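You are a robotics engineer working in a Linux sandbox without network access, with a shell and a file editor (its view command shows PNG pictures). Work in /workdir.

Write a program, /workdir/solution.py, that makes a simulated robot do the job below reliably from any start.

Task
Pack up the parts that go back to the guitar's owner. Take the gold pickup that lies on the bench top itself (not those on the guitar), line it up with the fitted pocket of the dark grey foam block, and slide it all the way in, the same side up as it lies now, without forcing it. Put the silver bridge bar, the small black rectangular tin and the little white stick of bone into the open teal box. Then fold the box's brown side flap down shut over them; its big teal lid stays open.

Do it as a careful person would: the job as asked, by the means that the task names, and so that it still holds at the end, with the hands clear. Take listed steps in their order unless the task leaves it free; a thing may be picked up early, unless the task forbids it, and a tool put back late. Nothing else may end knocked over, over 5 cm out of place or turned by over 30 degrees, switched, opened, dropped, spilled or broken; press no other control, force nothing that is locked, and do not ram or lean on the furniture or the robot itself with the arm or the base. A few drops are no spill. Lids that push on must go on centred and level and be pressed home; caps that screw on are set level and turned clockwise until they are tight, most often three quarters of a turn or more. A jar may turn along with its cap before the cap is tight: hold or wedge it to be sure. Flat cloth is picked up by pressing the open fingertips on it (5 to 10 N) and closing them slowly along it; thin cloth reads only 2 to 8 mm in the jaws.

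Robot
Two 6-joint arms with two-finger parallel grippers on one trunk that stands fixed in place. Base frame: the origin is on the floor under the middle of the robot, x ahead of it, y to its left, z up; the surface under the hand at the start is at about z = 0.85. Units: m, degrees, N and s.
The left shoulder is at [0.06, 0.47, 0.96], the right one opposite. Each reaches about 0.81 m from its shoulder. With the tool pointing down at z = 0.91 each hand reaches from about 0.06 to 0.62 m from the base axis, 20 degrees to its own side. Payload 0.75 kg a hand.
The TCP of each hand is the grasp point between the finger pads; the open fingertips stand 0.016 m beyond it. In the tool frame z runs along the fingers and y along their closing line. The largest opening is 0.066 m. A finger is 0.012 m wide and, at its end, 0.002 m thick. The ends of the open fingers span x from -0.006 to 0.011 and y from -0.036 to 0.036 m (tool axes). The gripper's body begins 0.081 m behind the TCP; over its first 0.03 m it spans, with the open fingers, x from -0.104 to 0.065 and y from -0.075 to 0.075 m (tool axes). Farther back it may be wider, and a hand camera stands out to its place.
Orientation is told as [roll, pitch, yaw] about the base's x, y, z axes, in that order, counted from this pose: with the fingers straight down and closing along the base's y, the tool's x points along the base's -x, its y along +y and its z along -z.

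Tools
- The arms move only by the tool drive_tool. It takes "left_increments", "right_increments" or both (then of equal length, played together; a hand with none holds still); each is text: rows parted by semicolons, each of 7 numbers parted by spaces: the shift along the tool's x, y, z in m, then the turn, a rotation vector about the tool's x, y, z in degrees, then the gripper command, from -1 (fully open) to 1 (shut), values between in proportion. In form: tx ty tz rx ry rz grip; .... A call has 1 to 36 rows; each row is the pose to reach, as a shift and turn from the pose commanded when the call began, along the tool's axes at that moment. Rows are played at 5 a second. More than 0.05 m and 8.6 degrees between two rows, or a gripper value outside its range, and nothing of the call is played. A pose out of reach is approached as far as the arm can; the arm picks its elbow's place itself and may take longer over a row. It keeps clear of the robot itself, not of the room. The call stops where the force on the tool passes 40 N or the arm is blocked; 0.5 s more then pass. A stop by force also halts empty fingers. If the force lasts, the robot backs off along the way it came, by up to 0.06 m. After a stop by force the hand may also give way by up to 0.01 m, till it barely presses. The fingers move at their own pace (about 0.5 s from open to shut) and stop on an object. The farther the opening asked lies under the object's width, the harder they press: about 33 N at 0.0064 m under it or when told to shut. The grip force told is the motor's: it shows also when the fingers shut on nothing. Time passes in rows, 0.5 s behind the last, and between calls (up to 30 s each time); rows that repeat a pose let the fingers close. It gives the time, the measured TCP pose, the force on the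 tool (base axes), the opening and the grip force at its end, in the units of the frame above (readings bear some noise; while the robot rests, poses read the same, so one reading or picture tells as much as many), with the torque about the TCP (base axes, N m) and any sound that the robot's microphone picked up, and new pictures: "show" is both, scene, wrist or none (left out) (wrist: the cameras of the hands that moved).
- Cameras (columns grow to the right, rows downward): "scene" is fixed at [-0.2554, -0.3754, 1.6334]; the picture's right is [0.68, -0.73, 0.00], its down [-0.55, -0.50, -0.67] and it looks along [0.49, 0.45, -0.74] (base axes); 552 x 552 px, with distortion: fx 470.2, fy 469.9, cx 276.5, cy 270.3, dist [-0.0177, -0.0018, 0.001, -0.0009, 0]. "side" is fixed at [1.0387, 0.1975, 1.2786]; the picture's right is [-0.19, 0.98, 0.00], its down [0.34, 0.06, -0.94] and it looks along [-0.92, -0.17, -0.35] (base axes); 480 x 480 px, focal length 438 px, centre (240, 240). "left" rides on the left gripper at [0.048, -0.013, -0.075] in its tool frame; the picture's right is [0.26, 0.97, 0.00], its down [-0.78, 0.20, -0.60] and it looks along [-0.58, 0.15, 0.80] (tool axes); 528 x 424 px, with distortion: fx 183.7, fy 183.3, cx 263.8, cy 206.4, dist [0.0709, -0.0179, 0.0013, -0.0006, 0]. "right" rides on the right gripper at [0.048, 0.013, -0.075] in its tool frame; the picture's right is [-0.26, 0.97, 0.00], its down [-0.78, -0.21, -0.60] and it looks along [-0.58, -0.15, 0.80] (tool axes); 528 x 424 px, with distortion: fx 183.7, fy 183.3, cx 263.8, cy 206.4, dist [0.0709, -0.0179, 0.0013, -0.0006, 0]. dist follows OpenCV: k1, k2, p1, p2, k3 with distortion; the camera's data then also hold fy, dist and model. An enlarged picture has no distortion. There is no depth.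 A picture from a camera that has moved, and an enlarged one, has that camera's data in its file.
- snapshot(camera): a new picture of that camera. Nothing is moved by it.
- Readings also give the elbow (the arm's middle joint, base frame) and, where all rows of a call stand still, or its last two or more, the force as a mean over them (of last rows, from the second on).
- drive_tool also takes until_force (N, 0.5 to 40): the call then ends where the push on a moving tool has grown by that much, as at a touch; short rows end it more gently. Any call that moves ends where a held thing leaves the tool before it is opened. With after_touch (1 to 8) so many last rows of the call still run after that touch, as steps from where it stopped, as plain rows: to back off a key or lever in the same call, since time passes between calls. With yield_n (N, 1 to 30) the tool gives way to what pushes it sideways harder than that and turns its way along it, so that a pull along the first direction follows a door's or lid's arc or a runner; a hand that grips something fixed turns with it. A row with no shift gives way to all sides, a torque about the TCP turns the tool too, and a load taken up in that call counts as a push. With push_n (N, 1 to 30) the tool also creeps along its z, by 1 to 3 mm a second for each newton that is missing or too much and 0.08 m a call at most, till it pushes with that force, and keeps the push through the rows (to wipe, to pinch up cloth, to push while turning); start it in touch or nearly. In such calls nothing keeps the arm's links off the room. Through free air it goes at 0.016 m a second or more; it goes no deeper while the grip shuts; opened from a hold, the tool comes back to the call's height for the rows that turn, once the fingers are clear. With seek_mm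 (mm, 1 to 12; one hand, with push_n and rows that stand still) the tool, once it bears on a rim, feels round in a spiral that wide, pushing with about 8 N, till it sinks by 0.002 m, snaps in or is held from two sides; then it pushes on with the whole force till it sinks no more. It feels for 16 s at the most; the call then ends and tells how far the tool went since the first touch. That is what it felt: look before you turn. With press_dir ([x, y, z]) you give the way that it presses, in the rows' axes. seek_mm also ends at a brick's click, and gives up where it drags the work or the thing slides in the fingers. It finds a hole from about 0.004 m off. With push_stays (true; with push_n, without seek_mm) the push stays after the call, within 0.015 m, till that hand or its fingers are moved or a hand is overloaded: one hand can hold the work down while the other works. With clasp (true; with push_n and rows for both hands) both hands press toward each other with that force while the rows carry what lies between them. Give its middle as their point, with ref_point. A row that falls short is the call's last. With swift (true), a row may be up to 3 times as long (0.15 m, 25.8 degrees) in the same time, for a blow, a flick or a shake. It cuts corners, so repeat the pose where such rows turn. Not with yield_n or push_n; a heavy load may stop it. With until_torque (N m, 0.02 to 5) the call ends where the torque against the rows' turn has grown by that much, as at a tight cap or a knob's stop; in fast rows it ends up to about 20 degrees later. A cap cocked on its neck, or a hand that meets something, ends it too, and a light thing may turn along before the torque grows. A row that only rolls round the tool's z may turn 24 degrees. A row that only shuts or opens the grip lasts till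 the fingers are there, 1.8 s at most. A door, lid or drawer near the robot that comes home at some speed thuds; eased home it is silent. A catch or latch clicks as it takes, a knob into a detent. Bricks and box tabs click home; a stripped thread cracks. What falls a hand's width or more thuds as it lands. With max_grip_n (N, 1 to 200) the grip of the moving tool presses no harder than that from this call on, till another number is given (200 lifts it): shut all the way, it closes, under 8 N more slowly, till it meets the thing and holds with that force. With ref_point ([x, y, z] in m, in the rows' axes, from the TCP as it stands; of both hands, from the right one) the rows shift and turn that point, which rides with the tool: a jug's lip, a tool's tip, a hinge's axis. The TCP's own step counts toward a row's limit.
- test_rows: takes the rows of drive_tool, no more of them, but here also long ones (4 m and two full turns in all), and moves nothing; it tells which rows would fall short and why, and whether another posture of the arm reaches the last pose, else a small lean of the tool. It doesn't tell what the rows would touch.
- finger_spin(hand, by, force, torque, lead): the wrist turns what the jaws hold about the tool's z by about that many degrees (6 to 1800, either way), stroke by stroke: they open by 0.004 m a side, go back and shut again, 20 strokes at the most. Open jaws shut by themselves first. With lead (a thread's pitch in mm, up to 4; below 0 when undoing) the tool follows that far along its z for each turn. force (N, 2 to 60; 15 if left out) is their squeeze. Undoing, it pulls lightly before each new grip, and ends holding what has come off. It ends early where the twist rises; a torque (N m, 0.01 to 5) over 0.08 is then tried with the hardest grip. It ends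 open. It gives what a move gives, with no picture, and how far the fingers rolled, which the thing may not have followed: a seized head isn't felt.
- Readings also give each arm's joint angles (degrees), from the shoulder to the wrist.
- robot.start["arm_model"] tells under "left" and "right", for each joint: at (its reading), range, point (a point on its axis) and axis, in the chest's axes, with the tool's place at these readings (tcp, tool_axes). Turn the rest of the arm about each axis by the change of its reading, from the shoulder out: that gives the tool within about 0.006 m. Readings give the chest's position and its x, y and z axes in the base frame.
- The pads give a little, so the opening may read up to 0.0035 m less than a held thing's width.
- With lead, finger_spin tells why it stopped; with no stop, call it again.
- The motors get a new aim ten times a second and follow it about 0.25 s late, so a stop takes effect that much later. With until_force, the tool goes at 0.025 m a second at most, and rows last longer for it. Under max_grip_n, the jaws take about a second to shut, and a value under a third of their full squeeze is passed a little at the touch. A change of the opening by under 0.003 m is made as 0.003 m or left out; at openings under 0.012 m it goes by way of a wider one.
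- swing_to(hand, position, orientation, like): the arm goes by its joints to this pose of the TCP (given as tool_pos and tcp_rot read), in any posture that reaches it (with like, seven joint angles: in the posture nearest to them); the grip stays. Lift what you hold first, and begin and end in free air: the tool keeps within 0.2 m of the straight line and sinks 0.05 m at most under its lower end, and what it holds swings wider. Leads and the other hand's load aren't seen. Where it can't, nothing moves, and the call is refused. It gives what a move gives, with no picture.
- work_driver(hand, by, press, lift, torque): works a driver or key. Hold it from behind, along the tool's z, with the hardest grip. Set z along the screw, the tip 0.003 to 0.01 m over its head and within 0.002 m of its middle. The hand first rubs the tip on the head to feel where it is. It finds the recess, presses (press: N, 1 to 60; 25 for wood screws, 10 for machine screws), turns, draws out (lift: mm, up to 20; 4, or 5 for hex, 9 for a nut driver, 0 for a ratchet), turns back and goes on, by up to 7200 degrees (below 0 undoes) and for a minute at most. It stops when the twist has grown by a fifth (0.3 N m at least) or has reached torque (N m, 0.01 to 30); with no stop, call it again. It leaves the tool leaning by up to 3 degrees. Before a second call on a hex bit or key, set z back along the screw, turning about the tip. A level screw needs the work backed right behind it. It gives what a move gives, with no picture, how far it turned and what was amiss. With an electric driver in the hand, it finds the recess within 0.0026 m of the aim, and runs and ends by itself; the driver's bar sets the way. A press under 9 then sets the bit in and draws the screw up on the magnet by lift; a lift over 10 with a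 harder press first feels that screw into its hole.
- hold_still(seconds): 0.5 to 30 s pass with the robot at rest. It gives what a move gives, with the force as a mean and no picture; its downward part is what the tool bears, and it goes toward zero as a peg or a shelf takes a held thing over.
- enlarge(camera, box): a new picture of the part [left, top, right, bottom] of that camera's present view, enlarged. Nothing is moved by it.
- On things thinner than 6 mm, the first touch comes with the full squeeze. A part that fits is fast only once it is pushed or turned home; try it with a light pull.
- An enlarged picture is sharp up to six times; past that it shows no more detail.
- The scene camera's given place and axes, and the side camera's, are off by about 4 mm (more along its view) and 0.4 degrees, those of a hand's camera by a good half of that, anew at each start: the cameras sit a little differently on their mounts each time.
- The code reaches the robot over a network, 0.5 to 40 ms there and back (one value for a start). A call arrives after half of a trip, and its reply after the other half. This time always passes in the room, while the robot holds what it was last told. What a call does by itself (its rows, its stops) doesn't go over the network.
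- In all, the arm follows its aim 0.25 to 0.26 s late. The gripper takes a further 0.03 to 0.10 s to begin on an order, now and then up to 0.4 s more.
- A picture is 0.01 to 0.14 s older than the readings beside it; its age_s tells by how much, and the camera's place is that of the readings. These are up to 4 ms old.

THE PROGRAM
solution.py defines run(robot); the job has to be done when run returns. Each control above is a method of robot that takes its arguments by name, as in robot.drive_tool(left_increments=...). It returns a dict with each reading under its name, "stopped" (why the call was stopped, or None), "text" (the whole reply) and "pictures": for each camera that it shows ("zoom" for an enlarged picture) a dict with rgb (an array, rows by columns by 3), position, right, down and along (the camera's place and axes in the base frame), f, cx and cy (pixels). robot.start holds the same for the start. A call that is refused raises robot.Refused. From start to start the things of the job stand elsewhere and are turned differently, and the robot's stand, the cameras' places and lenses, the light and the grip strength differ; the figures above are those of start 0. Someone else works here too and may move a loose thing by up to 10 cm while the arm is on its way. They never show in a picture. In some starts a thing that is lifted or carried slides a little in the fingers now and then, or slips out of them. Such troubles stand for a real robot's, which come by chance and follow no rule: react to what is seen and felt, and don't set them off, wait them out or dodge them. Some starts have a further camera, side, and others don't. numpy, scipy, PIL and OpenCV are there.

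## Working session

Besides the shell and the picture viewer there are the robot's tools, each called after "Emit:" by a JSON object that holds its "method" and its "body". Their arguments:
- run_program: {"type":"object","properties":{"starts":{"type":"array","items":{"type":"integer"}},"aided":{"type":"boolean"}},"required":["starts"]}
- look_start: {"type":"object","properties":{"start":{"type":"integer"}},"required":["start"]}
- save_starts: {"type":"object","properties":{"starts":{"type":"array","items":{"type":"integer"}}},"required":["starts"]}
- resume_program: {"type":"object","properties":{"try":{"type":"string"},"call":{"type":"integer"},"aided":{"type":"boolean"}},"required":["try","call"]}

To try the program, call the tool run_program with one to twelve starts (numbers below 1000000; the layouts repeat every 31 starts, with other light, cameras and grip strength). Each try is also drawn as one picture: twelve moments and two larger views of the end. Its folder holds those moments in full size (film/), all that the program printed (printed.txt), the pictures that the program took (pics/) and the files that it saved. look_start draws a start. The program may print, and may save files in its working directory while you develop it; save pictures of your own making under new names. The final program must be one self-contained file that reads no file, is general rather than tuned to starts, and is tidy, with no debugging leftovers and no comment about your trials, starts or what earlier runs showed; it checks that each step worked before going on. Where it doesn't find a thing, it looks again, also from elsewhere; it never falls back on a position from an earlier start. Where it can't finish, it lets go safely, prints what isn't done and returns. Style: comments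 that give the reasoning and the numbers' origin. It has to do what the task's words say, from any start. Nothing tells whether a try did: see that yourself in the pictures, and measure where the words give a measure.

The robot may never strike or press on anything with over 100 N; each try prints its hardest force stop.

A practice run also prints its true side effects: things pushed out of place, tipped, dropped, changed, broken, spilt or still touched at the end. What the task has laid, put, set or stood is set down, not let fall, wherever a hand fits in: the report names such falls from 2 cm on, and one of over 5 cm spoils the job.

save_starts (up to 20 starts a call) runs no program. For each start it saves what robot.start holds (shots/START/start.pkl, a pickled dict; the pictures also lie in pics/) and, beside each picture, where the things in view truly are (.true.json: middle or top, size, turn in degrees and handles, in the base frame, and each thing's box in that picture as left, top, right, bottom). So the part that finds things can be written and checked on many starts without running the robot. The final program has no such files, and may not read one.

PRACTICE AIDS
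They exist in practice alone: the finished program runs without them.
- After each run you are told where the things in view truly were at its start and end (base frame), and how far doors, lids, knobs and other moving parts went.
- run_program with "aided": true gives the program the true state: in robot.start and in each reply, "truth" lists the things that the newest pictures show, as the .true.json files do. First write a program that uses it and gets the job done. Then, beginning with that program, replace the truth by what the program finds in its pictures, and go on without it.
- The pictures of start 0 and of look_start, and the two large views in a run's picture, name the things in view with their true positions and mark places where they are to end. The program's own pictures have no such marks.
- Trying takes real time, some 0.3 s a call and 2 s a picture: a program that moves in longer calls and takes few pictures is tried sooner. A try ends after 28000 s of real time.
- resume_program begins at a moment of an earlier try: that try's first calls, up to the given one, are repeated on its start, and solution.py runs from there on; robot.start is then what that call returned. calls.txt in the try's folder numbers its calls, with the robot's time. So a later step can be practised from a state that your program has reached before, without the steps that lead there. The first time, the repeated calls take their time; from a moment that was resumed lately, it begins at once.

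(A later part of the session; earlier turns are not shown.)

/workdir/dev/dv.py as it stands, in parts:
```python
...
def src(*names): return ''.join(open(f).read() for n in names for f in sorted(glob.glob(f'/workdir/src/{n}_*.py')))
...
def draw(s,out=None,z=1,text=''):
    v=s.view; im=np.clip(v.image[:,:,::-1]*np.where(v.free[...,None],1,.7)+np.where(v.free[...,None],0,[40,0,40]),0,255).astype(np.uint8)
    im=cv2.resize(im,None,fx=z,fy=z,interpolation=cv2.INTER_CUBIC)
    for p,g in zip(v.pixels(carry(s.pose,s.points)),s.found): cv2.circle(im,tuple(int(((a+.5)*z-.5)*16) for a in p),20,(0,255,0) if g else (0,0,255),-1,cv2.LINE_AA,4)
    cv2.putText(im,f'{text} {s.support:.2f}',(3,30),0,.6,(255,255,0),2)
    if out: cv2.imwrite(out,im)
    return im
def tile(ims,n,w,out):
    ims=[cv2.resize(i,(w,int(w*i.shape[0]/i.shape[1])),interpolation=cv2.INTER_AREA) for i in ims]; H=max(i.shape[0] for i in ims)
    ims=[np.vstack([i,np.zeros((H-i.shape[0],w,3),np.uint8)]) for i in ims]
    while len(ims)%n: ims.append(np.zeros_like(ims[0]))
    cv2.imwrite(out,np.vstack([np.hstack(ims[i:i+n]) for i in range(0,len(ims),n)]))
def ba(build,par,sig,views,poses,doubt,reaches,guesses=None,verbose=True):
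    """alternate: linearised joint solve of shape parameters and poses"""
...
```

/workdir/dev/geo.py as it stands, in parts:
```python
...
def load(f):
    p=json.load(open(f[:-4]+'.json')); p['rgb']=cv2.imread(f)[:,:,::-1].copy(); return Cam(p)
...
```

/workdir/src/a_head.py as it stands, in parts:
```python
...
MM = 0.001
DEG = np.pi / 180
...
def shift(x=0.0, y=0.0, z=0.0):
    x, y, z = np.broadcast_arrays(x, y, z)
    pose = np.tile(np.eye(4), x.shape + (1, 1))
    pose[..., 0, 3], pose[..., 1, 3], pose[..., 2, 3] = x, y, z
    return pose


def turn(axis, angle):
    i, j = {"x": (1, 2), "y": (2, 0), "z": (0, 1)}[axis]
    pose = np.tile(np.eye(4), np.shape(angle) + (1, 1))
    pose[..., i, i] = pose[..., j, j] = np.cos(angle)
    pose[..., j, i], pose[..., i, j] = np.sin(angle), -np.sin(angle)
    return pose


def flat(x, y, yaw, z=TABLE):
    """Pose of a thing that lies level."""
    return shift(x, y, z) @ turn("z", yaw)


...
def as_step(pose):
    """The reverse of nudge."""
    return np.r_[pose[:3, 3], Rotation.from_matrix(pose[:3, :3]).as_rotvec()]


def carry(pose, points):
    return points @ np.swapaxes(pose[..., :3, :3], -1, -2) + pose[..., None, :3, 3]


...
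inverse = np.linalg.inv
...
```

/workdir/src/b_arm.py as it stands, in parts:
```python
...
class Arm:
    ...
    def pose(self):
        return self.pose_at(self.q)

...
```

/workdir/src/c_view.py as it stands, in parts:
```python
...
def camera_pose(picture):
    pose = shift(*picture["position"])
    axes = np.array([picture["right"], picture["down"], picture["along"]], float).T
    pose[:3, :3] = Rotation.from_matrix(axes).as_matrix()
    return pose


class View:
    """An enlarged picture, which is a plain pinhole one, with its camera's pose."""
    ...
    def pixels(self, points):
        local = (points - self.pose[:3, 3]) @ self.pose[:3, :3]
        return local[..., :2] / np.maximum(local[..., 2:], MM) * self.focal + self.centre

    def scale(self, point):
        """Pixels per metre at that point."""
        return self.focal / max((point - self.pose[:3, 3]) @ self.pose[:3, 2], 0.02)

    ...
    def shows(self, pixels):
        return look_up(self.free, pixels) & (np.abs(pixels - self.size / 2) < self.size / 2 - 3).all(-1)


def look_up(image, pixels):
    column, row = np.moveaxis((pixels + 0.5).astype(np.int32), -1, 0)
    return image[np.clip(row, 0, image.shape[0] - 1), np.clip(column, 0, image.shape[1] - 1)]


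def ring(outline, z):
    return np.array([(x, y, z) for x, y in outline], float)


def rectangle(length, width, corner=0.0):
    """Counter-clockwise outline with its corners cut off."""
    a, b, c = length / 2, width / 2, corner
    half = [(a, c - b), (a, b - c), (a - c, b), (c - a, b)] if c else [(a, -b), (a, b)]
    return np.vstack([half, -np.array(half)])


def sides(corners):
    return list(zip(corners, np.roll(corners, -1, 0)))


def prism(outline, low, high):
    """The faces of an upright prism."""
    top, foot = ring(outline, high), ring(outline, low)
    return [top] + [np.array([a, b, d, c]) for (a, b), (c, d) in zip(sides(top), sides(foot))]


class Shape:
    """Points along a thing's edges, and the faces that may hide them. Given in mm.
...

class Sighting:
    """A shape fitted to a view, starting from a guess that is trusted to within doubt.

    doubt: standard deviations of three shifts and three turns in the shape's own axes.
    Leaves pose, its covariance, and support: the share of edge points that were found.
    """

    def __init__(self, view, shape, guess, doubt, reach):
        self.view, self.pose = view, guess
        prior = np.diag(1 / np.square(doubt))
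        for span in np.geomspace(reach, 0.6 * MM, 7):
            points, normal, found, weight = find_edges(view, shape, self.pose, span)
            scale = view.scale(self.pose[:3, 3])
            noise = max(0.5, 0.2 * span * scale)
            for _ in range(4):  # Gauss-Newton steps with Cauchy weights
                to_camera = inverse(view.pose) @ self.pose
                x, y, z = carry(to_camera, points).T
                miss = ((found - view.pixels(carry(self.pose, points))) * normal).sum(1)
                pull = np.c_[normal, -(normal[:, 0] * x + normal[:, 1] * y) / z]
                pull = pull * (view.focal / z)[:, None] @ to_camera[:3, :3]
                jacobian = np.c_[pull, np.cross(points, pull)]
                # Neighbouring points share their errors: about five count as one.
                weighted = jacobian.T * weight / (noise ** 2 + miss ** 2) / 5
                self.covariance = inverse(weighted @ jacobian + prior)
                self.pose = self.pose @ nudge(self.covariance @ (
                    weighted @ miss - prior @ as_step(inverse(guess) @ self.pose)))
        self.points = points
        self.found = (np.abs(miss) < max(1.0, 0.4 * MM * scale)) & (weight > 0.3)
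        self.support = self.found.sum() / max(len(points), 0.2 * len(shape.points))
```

View /workdir/tmp/a.png

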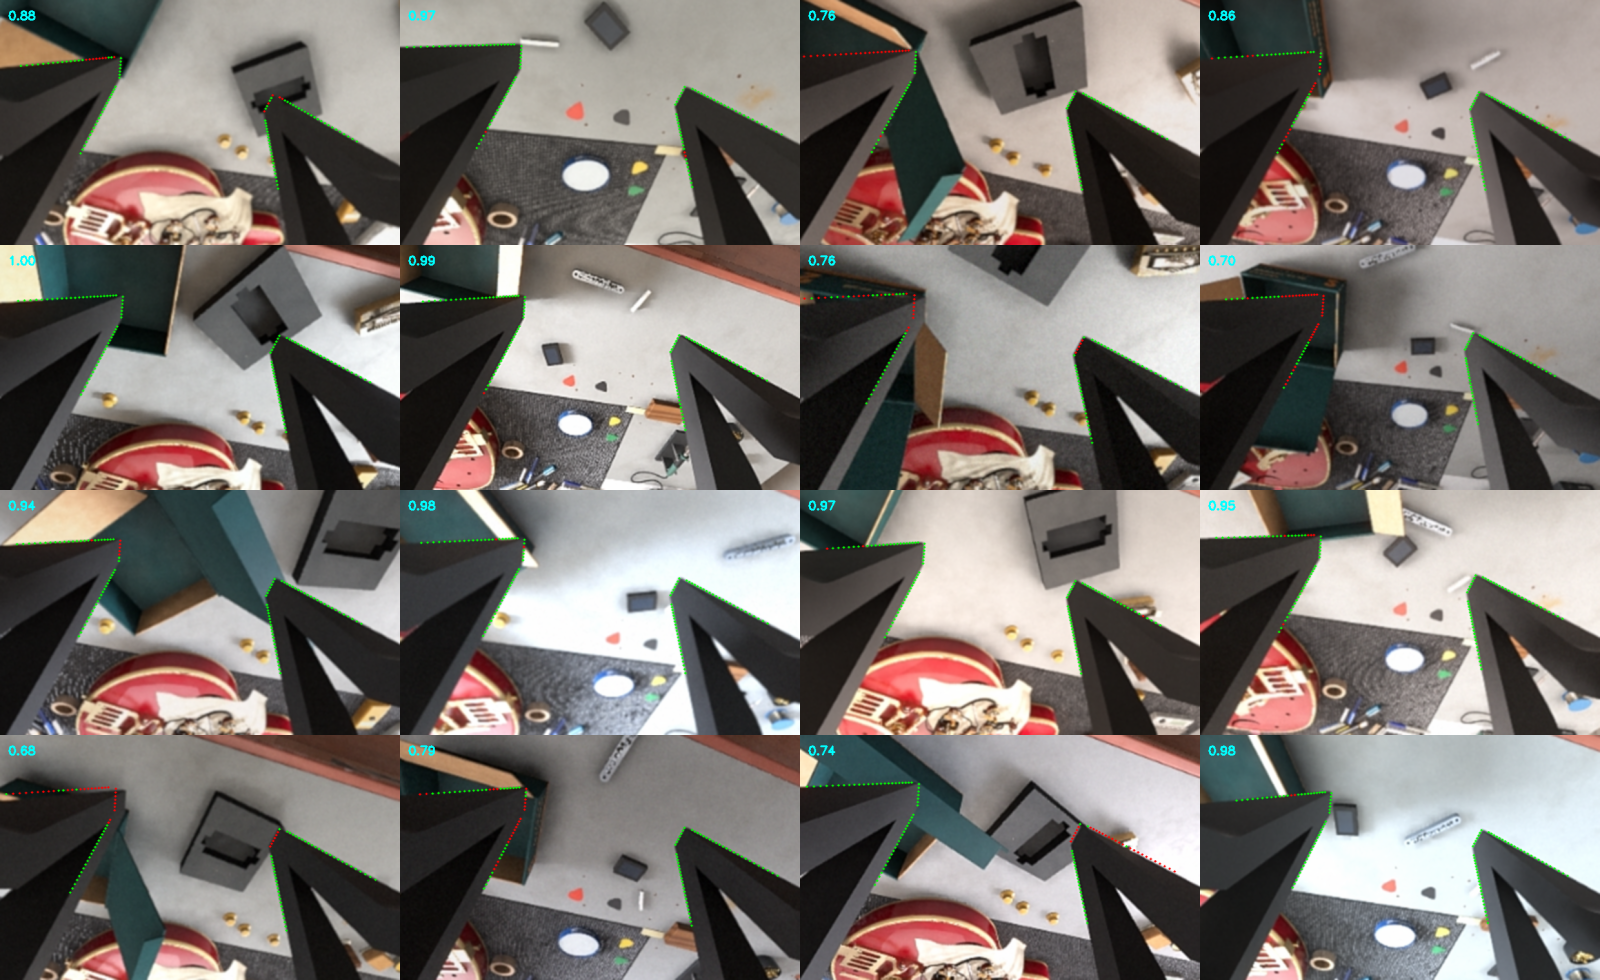

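```bash
cd /workdir; cat > dev/f2.py <<'E'
from dv import *
def leaf(hinge,angle,near,far,length,start=0):
    loc=np.array([(start,near[0],0),(length,far[0],0),(length,far[1],0),(start,near[1],0)],float)
    return carry(hinge@turn('y',-angle*DEG),loc)
names='A B H t tb floor fs fl fn0 fn1 ff0 ff1 fa lw0 lw1 ll la'.split()
def build(p):
    A,B,H,t,tb,floor,fs,fl,fn0,fn1,ff0,ff1,fa,lw0,lw1,ll,la=p
    out=rectangle(2*A,2*B); inn=rectangle(2*(A-t),2*(B-tb))
    flap=leaf(shift(-64.7,0,57),fa,(fn0,fn1),(ff0,ff1),fl,fs); lid=leaf(shift(0,66.9,58)@turn('z',-np.pi/2),la,(lw0,lw1),(lw0,lw1),ll)
    top=sides(ring(out,H))
    L=[top[0],top[3],sides(ring(inn,H))[0]]+sides(ring(out,0))+list(zip(ring(out,0),ring(out,H)))+[sides(ring(inn,floor))[0]]+sides(flap)+[sides(lid)[0],sides(lid)[2]]
    return Shape(L,prism(out,0,H)[1:]+[flap,lid,ring(out,1)],spacing=3)
p0=[65,67,56,2,2,3,1,61.5,-64,64,-61,61,126,-65,65,136,118.2]
V=[];P=[]
for tag,side,p,Rc,o in pickle.load(open('runs/006_start7/log.pkl','rb')):
    if tag in('boxw','boxz'):
        pic=o['pictures']['zoom']; v=View(pic,camera_pose(pic)); T=flat(.413,-.082,64*DEG)
        best=max((Sighting(v,build(p0),shift(dx,dy)@T,[.02,.02,.01,.05,.05,.08],.012) for dx in(-.012,0,.012) for dy in (-.012,0,.012)),key=lambda s:s.support)
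        V.append(v);P.append(best.pose)
for f in('005','011'):
    pic=json.load(open(f'runs/003_start2/pics/{f}_zoom.json')); pic['rgb']=cv2.imread(f'runs/003_start2/pics/{f}_zoom.png')[:,:,::-1]
    v=View(pic,camera_pose(pic)); V.append(v); P.append(Sighting(v,build(p0),flat(.341,-.05,90*DEG),[.01,.01,.01,.01,.01,.02],.012).pose)
d=[.02,.02,.02,.05,.05,.08]
par,P=ba(build,p0,[.3,.3,.5,1,1,1,1,2,3,3,3,3,.3,3,3,.1,.3],V,P,d,np.array([5,5,4,4,3,3,2,2,2,1.5,1.5,1,1,1])*MM)
print(dict(zip(names,par.round(1).tolist())))
S=[Sighting(v,build(par),T,d,.002) for v,T in zip(V,P)]
for s in S: print(as_step(inverse(flat(.413,-.082,64*DEG))@s.pose)/([MM]*3+[DEG]*3),np.sqrt(np.diag(s.covariance))/([MM]*3+[DEG]*3))
tile([draw(s) for s in S],3,520,'tmp/a.png')
E
python3 dev/f2.py
```

```text
[ 64.5   67.6   56.43   0.17   2.     0.76  -0.06  63.6  -63.68  64.03 -55.37  52.68 125.9  -64.81  66.1  136.   118.57] 
+- [0.16 0.17 0.18 0.06 1.   0.17 0.24 0.39 0.22 0.27 0.23 0.27 0.14 0.17 0.2  0.1  0.13]
{'A': 64.5, 'B': 67.6, 'H': 56.4, 't': 0.2, 'tb': 2.0, 'floor': 0.8, 'fs': -0.1, 'fl': 63.6, 'fn0': -63.7, 'fn1': 64.0, 'ff0': -55.4, 'ff1': 52.7, 'fa': 125.9, 'lw0': -64.8, 'lw1': 66.1, 'll': 136.0, 'la': 118.6}
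[-7.09  7.09 -2.83  0.09  0.54  0.14] [0.34 0.47 0.34 0.06 0.07 0.05]
[-2.18  5.73 -3.77 -0.27 -0.32  0.06] [0.46 0.13 0.67 0.11 0.09 0.08]
[-11.42   5.44   6.83   2.04   1.28   0.65] [0.07 0.1  0.29 0.16 0.13 0.07]
[-13.99  -1.57  -7.02   0.62   1.53   0.74] [0.08 0.08 0.2  0.14 0.11 0.05]
[-11.16  -1.85  -4.76   0.71   2.3    0.76] [0.1  0.09 0.23 0.11 0.09 0.06]
[ 2.99 -6.06  2.58 -0.94 -1.13  0.55] [0.13 0.11 0.27 0.12 0.1  0.05]
[-4.17  0.03 -1.87 -0.25 -0.01  0.5 ] [0.09 0.09 0.21 0.08 0.09 0.04]
[-3.72 78.42 -9.03 -1.13 -1.17 26.4 ] [0.17 0.39 0.45 0.09 0.07 0.05]
[-4.67 76.82 -0.57 -0.5   0.08 25.9 ] [0.51 0.51 0.44 0.09 0.05 0.07]
```

View /workdir/tmp/a.png

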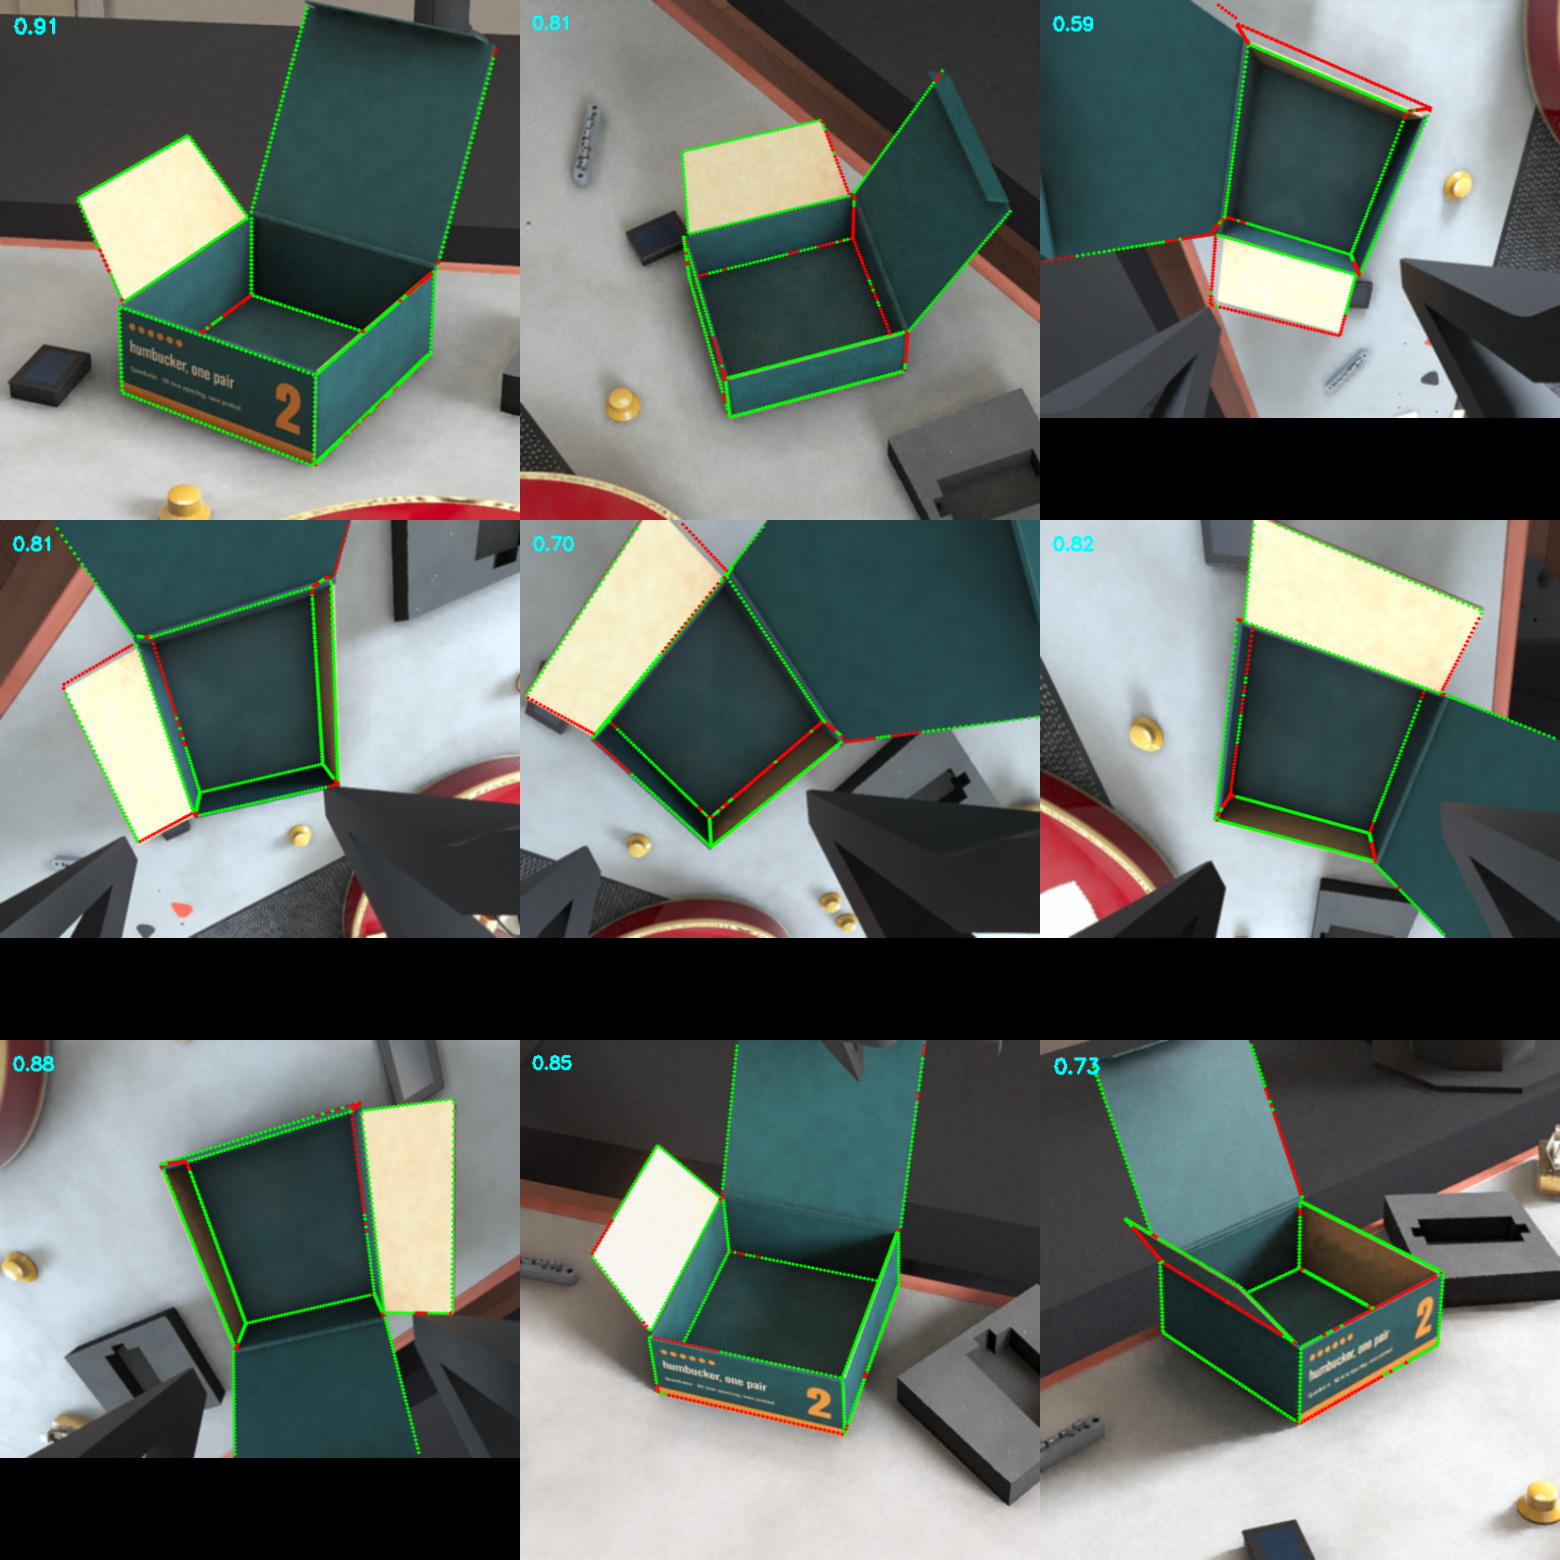

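```bash
cd /workdir; python3 - <<'E'
s=open('src/c_view.py').read()
head=s[:s.index('def ring(')]
tail=s[s.index('class Sighting:'):]
mid='''# A paint says how the logarithms of red, green and blue rise on stepping onto a face.
# Steps of logarithms do not change with exposure or colour cast. The weights make a
# clear edge come to about 1. ANY takes a step of brightness either way.
ANY, DARK, LIGHT, WARM, TEAL, NOT_TEAL = range(6)
PAINTS = np.array([(1.3, 1.3, 1.3), (-0.6, -0.6, -0.6), (6, 0, 0), (5, 0, -5), (-4, 4, 0), (4, -4, 0)],
                  np.float32)


class Shape:
    """A thing as painted flat faces (given in mm), sampled along their edges.

    An edge counts only where another paint or the background lies beyond it, which
    keeps the many inner edges of the small parts out. Blanks only hide other faces.
    """

    def __init__(self, faces, blanks=(), spacing=2.0):
        samples, triangles = [], []
        for index, (corners, paint) in enumerate([*faces, *blanks]):
            corners = np.array(corners, float)
            triangles += [(*corners[0], *b, *c, index, paint) for b, c in zip(corners[1:], corners[2:])]
            for a, b in zip(corners, np.roll(corners, -1, 0)) if index < len(faces) else ():
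                length = np.linalg.norm(b - a)
                along, inward = (b - a) / length, corners.mean(0) - a
                inward -= along * (inward @ along)
                samples += [(*point, *along, *inward / np.linalg.norm(inward), index, paint)
                            for point in np.linspace(a, b, 2 * round(length / spacing) + 1)[1::2]]
        samples, triangles = np.array(samples), np.array(triangles)
        self.points, self.along, self.inward = samples[:, :3] * MM, samples[:, 3:6], samples[:, 6:9]
        self.face, self.paint = samples[:, 9:].T.astype(int)
        self.triangles = triangles[:, :9].reshape(-1, 3, 3) * MM
        self.owners = np.vstack([triangles[:, 9:], [-1, -1]])  # face and paint; last: background

    def first_hit(self, eye, points):
        """Face and paint that each ray from eye meets first (Moeller-Trumbore)."""
        a, b, c = np.moveaxis(self.triangles, 1, 0)
        rays, across = points - eye, np.cross(eye - a, b - a)
        det = rays @ np.cross(c - a, b - a).T + 1e-30
        u, v = rays @ np.cross(c - a, eye - a).T / det, rays @ across.T / det
        far = ((c - a) * across).sum(-1) / det
        far = np.where((u >= 0) & (v >= 0) & (u + v <= 1) & (far > 0), far, np.inf)
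        return self.owners[np.c_[far, np.full(len(far), 1e9)].argmin(1)].T

    def edges(self, view, pose):
        """The edge points that count in this view, their paints, and the way onto their face."""
        eye = (inverse(pose) @ view.pose)[:3, 3]
        across = np.cross(self.along, self.points - eye)
        across /= np.linalg.norm(across, axis=1, keepdims=True) + 1e-12
        across *= np.where((across * self.inward).sum(1, keepdims=True) < 0, -1, 1)
        own = self.first_hit(eye, self.points + 0.5 * MM * self.inward)[0] == self.face
        counts = own & (self.first_hit(eye, self.points - 1.2 * MM * across)[1] != self.paint)
        return self.points[counts], self.paint[counts], self.along[counts], across[counts]


def find_edges(view, shape, pose, reach):
    """Search across each edge of the shape, reach metres each way, for the picture's edge.

    Gives the shape's points, the edge normals and edge pixels, and how clear each edge is.
    """
    edges = shape.edges(view, pose)
    shown = view.shows(view.pixels(carry(pose, edges[0])))
    points, paint, along, across = (part[shown] for part in edges)
    if not len(points):
        return points, np.zeros((0, 2)), np.zeros((0, 2)), np.zeros(0)
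    at, along, across = (view.pixels(carry(pose, points + 0.1 * MM * d)) for d in (0, along, across))
    along = (along - at) / (np.linalg.norm(along - at, axis=1, keepdims=True) + 1e-9)
    normal = along[:, ::-1] * [1, -1]
    normal *= np.where(((across - at) * normal).sum(1, keepdims=True) < 0, -1, 1)
    span = np.clip(np.ceil(reach * view.scale(pose[:3, 3])), 2, 60)
    steps = np.arange(-span - 2, span + 2.1, 0.5)
    line = at[:, None] + normal[:, None] * steps[:, None]
    profile = np.mean([cv2.remap(view.image, (line + side * along[:, None]).astype(np.float32), None,
                                 cv2.INTER_LINEAR, borderMode=cv2.BORDER_REPLICATE)
                       for side in (-2, 0, 2)], 0)
    slope = np.sqrt(((profile[:, 5:-3] - profile[:, 3:-5]) ** 2).mean(-1))  # grey levels a pixel
    level = (np.log(profile + 10) * PAINTS[paint][:, None]).sum(-1)
    rise = level[:, 8:] - level[:, :-8]
    clear = np.minimum(slope, 25) * np.where(paint[:, None] == ANY, 1, np.clip(rise / 0.3, 0, 1))
    # Gold has inner edges close to its outline: take the first rise of red over blue.
    warmth = profile[..., 0] - profile[..., 2]
    warmth = np.minimum(np.maximum.accumulate(warmth - warmth[:, :1], 1), 30)
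    gold = paint == WARM
    slope[gold] = clear[gold] = 1.5 * (warmth[gold, 5:-3] - warmth[gold, 3:-5])
    steps, rows = steps[4:-4], np.arange(len(points))
    best = (clear * np.exp(-(steps / span) ** 2)).argmax(1).clip(1, len(steps) - 2)
    weight = np.clip((clear[rows, best] - 1.5) / 3, 0, 1)
    for _ in range(4):  # the leaning toward near edges has shifted the peak: climb back
        best = (best - 1 + np.argmax([slope[rows, best + k] for k in (-1, 0, 1)], 0)).clip(1, len(steps) - 2)
    left, peak, right = (slope[rows, best + k] for k in (-1, 0, 1))
    between = np.clip(0.25 * (right - left) / (np.abs(2 * peak - left - right) + 1e-6), -0.25, 0.25)
    return points, normal, at + normal * (steps[best] + between)[:, None], weight


'''
head=head.replace("return look_up(self.free, pixels) & (","return (look_up(self.free, pixels) > 0) & (")
open('src/c_view.py','w').write(head+mid+tail)
E
cat > src/d_things.py <<'E'


# ----------------------------------------------------------------------------
# The things, in mm, measured in enlarged pictures. Each has its origin on the
# bench under its middle, x along its length.
# ----------------------------------------------------------------------------

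def rectangle(length, width, z, x=0.0, corner=0.0):
    """Level outline, with its corners cut off by corner."""
    a, b, c = length / 2, width / 2, corner
    half = np.array([(a, c - b), (a, b - c), (a - c, b), (c - a, b)] if c else [(a, -b), (a, b)])
    return np.array([(x + u, v, z) for u, v in (*half, *-half)])


def walls(foot, top, paint):
    return [([foot[i - 1], foot[i], top[i], top[i - 1]], paint) for i in range(len(top))]


def block(top, paint):
    """The faces of a solid that reaches from the outline top down to the bench."""
    return [(top, paint)] + walls(np.multiply(top, (1, 1, 0)), top, paint)
E
cat > dev/f2.py <<'E'
from dv import *
exec(src('d'))
names='A B H floor fs fl fn0 fn1 ff0 ff1 fa lw0 lw1 ll la stripe Ai fz lz'.split()
def build(p):
    A,B,H,floor,fs,fl,fn0,fn1,ff0,ff1,fa,lw0,lw1,ll,la,stripe,Ai,fz,lz=p
    rim=rectangle(2*A,2*B,H); W=walls(rim*(1,1,0),rim,TEAL)
    Hf=shift(-64.7,0,57)@turn('y',-fa*DEG); Hl=shift(0,66.9,58)@turn('z',-np.pi/2)@turn('y',-la*DEG)
    fo=np.array([(fs,fn0,fz),(fl,ff0,fz),(fl,ff1,fz),(fs,fn1,fz)])
    F=W+[(carry(Hf,fo),TEAL),(carry(Hf,fo-[0,0,.3]),LIGHT),(carry(Hl,np.array([(-3,lw0,lz),(ll,lw0,lz),(ll,lw1,lz),(-3,lw1,lz)])),TEAL),
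       ([(Ai,-65,floor),(Ai,65,floor),(Ai,65,H+.3),(Ai,-65,H+.3)],WARM),([(-A,-B-.2,0),(A,-B-.2,0),(A,-B-.2,stripe),(-A,-B-.2,stripe)],WARM)]
    return Shape(F,[(rectangle(2*A,2*B,2),TEAL),(carry(Hl,np.array([(ll,-62,0),(ll,62,0),(ll,62,-18),(ll,-62,-18)])),TEAL)],spacing=3)
p0=[65,67,56,3,0,62.5,-63.5,63.5,-57,57,126,-65,65,136,118.2,8,64,0,0]
V=[];P=[]
def best(v,T,d): return max((Sighting(v,build(p0),shift(dx,dy)@T,d,.012) for dx in(-.012,0,.012) for dy in (-.012,0,.012)),key=lambda s:s.support).pose
for tag,side,p,Rc,o in pickle.load(open('runs/006_start7/log.pkl','rb')):
    if tag in('boxw','boxz'):
        pic=o['pictures']['zoom']; v=View(pic,camera_pose(pic)); V.append(v);P.append(best(v,flat(.413,-.082,64*DEG),[.02,.02,.01,.05,.05,.08]))
for f in('005','011'):
    pic=json.load(open(f'runs/003_start2/pics/{f}_zoom.json')); pic['rgb']=cv2.imread(f'runs/003_start2/pics/{f}_zoom.png')[:,:,::-1]
    v=View(pic,camera_pose(pic)); V.append(v); P.append(best(v,flat(.341,-.05,90*DEG),[.01,.01,.01,.01,.01,.02]))
d=[.02,.02,.02,.05,.05,.08]
par,P=ba(build,p0,[.2,.2,.3,1,1,2,3,3,3,3,.2,3,3,2,.2,2,.3,1,1],V,P,d,np.array([5,5,5,4,4,4,3,3,3,2,2,2,1.5,1.5,1,1,1])*MM,verbose=False)
print(dict(zip(names,par.round(1).tolist())))
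S=[Sighting(v,build(par),T,d,.002) for v,T in zip(V,P)]
for s in S: print(as_step(inverse(flat(.413,-.082,64*DEG))@s.pose)/([MM]*3+[DEG]*3),np.sqrt(np.diag(s.covariance))/([MM]*3+[DEG]*3))
tile([draw(s) for s in S[1:]],4,420,'tmp/a.png')
E
cat > dev/f3.py <<'E'
from dv import *
exec(src('d'))
names='L W h L0 W0 z0 x0 x1 fw H c'.split()
def build(p):
    L,W,h,L0,W0,z0,x0,x1,fw,H,c=p
    top=rectangle(L,W,h,corner=c); F=[(top,WARM)]+walls(rectangle(L0,W0,z0,corner=c),top,WARM)
    F+=[(rectangle(x1-x0,fw,H,s*(x0+x1)/2),WARM) for s in(-1,1)]
    cable=rectangle(74,28,26,corner=6)
    return Shape(F,[(cable,WARM)]+walls(rectangle(68,28,18,corner=6),cable,WARM),spacing=1.2)
p0=[70,37,18,70,37,.5,33.5,42.5,12,29.3,1.5]
V=[];P=[]
for tag,side,p,Rc,o in pickle.load(open('runs/005_start26/log.pkl','rb')):
    if tag=='puz':
        pic=o['pictures']['zoom']; v=View(pic,camera_pose(pic)); T=flat(.408,.362,-52*DEG)
        s=max((Sighting(v,build(p0),shift(dx,dy)@T,[.01,.01,.005,.02,.02,.05],.006) for dx in(-.006,0,.006) for dy in (-.006,0,.006)),key=lambda s:s.support)
        V.append(v);P.append(s.pose)
d=[.01,.01,.01,.03,.03,.05]
par,P=ba(build,p0,[.01,1,2,1,1,.01,.01,1,1,1,.01],V,P,d,np.array([2,2,1.5,1.5,1,1,1,.7,.7,.5,.5])*MM)
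print(dict(zip(names,par.round(2).tolist())))
S=[Sighting(v,build(par),T,d,.001) for v,T in zip(V,P)]
for s in S: print(as_step(inverse(flat(.408,.362,-57*DEG))@s.pose)/([MM]*3+[DEG]*3),np.sqrt(np.diag(s.covariance))/([MM]*3+[DEG]*3))
tile([draw(s) for s in S[:6]],3,528,'tmp/b.png')
E
python3 dev/f2.py; python3 dev/f3.py
```

```text
{'A': 65.1, 'B': 66.7, 'H': 56.5, 'floor': 0.7, 'fs': -1.5, 'fl': 61.7, 'fn0': -63.0, 'fn1': 62.5, 'ff0': -54.3, 'ff1': 51.9, 'fa': 125.9, 'lw0': -64.9, 'lw1': 65.5, 'll': 135.7, 'la': 118.2, 'stripe': 7.1, 'Ai': 63.8, 'fz': 0.8, 'lz': 1.9}
[-5.76  5.07  0.54  0.24  0.32 -0.19] [0.34 0.48 0.33 0.12 0.07 0.08]
[ 0.09  4.7   1.74 -0.21 -0.13  0.04] [0.39 0.14 0.56 0.1  0.09 0.08]
[-16.47   0.28  -3.83   0.39   1.92   0.61] [0.15 0.19 0.28 0.17 0.14 0.06]
[-13.84  -2.85  -2.33   0.88   2.08   0.62] [0.18 0.22 0.26 0.2  0.17 0.06]
[-9.79 -3.99 -0.75  0.46  1.3   0.76] [0.15 0.15 0.25 0.11 0.12 0.04]
[ 2.34 -4.91  9.42 -0.4  -0.82  0.68] [0.14 0.16 0.22 0.14 0.1  0.04]
[-4.46 -0.86  5.46 -0.69  0.76  0.89] [0.16 0.18 0.28 0.17 0.15 0.06]
[-3.86 78.02 -6.37  0.36 -0.3  25.93] [0.2  0.45 0.48 0.2  0.09 0.07]
[-4.76 77.75 -0.09 -0.05  0.32 26.12] [0.41 0.45 0.36 0.1  0.06 0.08]
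[70.   37.56 17.39 69.8  36.5   0.5  33.5  42.43 12.18 28.79  1.5 ] 
+- [0.01 0.1  0.2  0.13 0.15 0.01 0.01 0.08 0.07 0.21 0.01]
{'L': 70.0, 'W': 37.56, 'h': 17.39, 'L0': 69.8, 'W0': 36.5, 'z0': 0.5, 'x0': 33.5, 'x1': 42.43, 'fw': 12.18, 'H': 28.79, 'c': 1.5}
[-0.3  -1.91  1.16 -1.16  0.83  4.93] [0.08 0.07 0.18 0.28 0.38 0.19]
[-0.56 -0.73  0.83 -0.98  0.58  5.17] [0.08 0.06 0.18 0.19 0.17 0.09]
[-1.97  0.03  0.4  -1.09  1.34  5.15] [0.1  0.1  0.16 0.35 0.31 0.08]
[-3.7  -0.51 -0.17 -0.93  0.59  5.1 ] [0.08 0.06 0.18 0.19 0.17 0.09]
[-4.85 -1.66  0.09 -0.43  0.92  5.27] [0.09 0.08 0.18 0.26 0.39 0.22]
[-4.24 -2.87  0.13 -0.75  0.8   5.12] [0.08 0.06 0.19 0.2  0.18 0.09]
[-2.87 -3.53  0.75 -0.89  0.81  5.14] [0.1  0.1  0.17 0.38 0.16 0.09]
```

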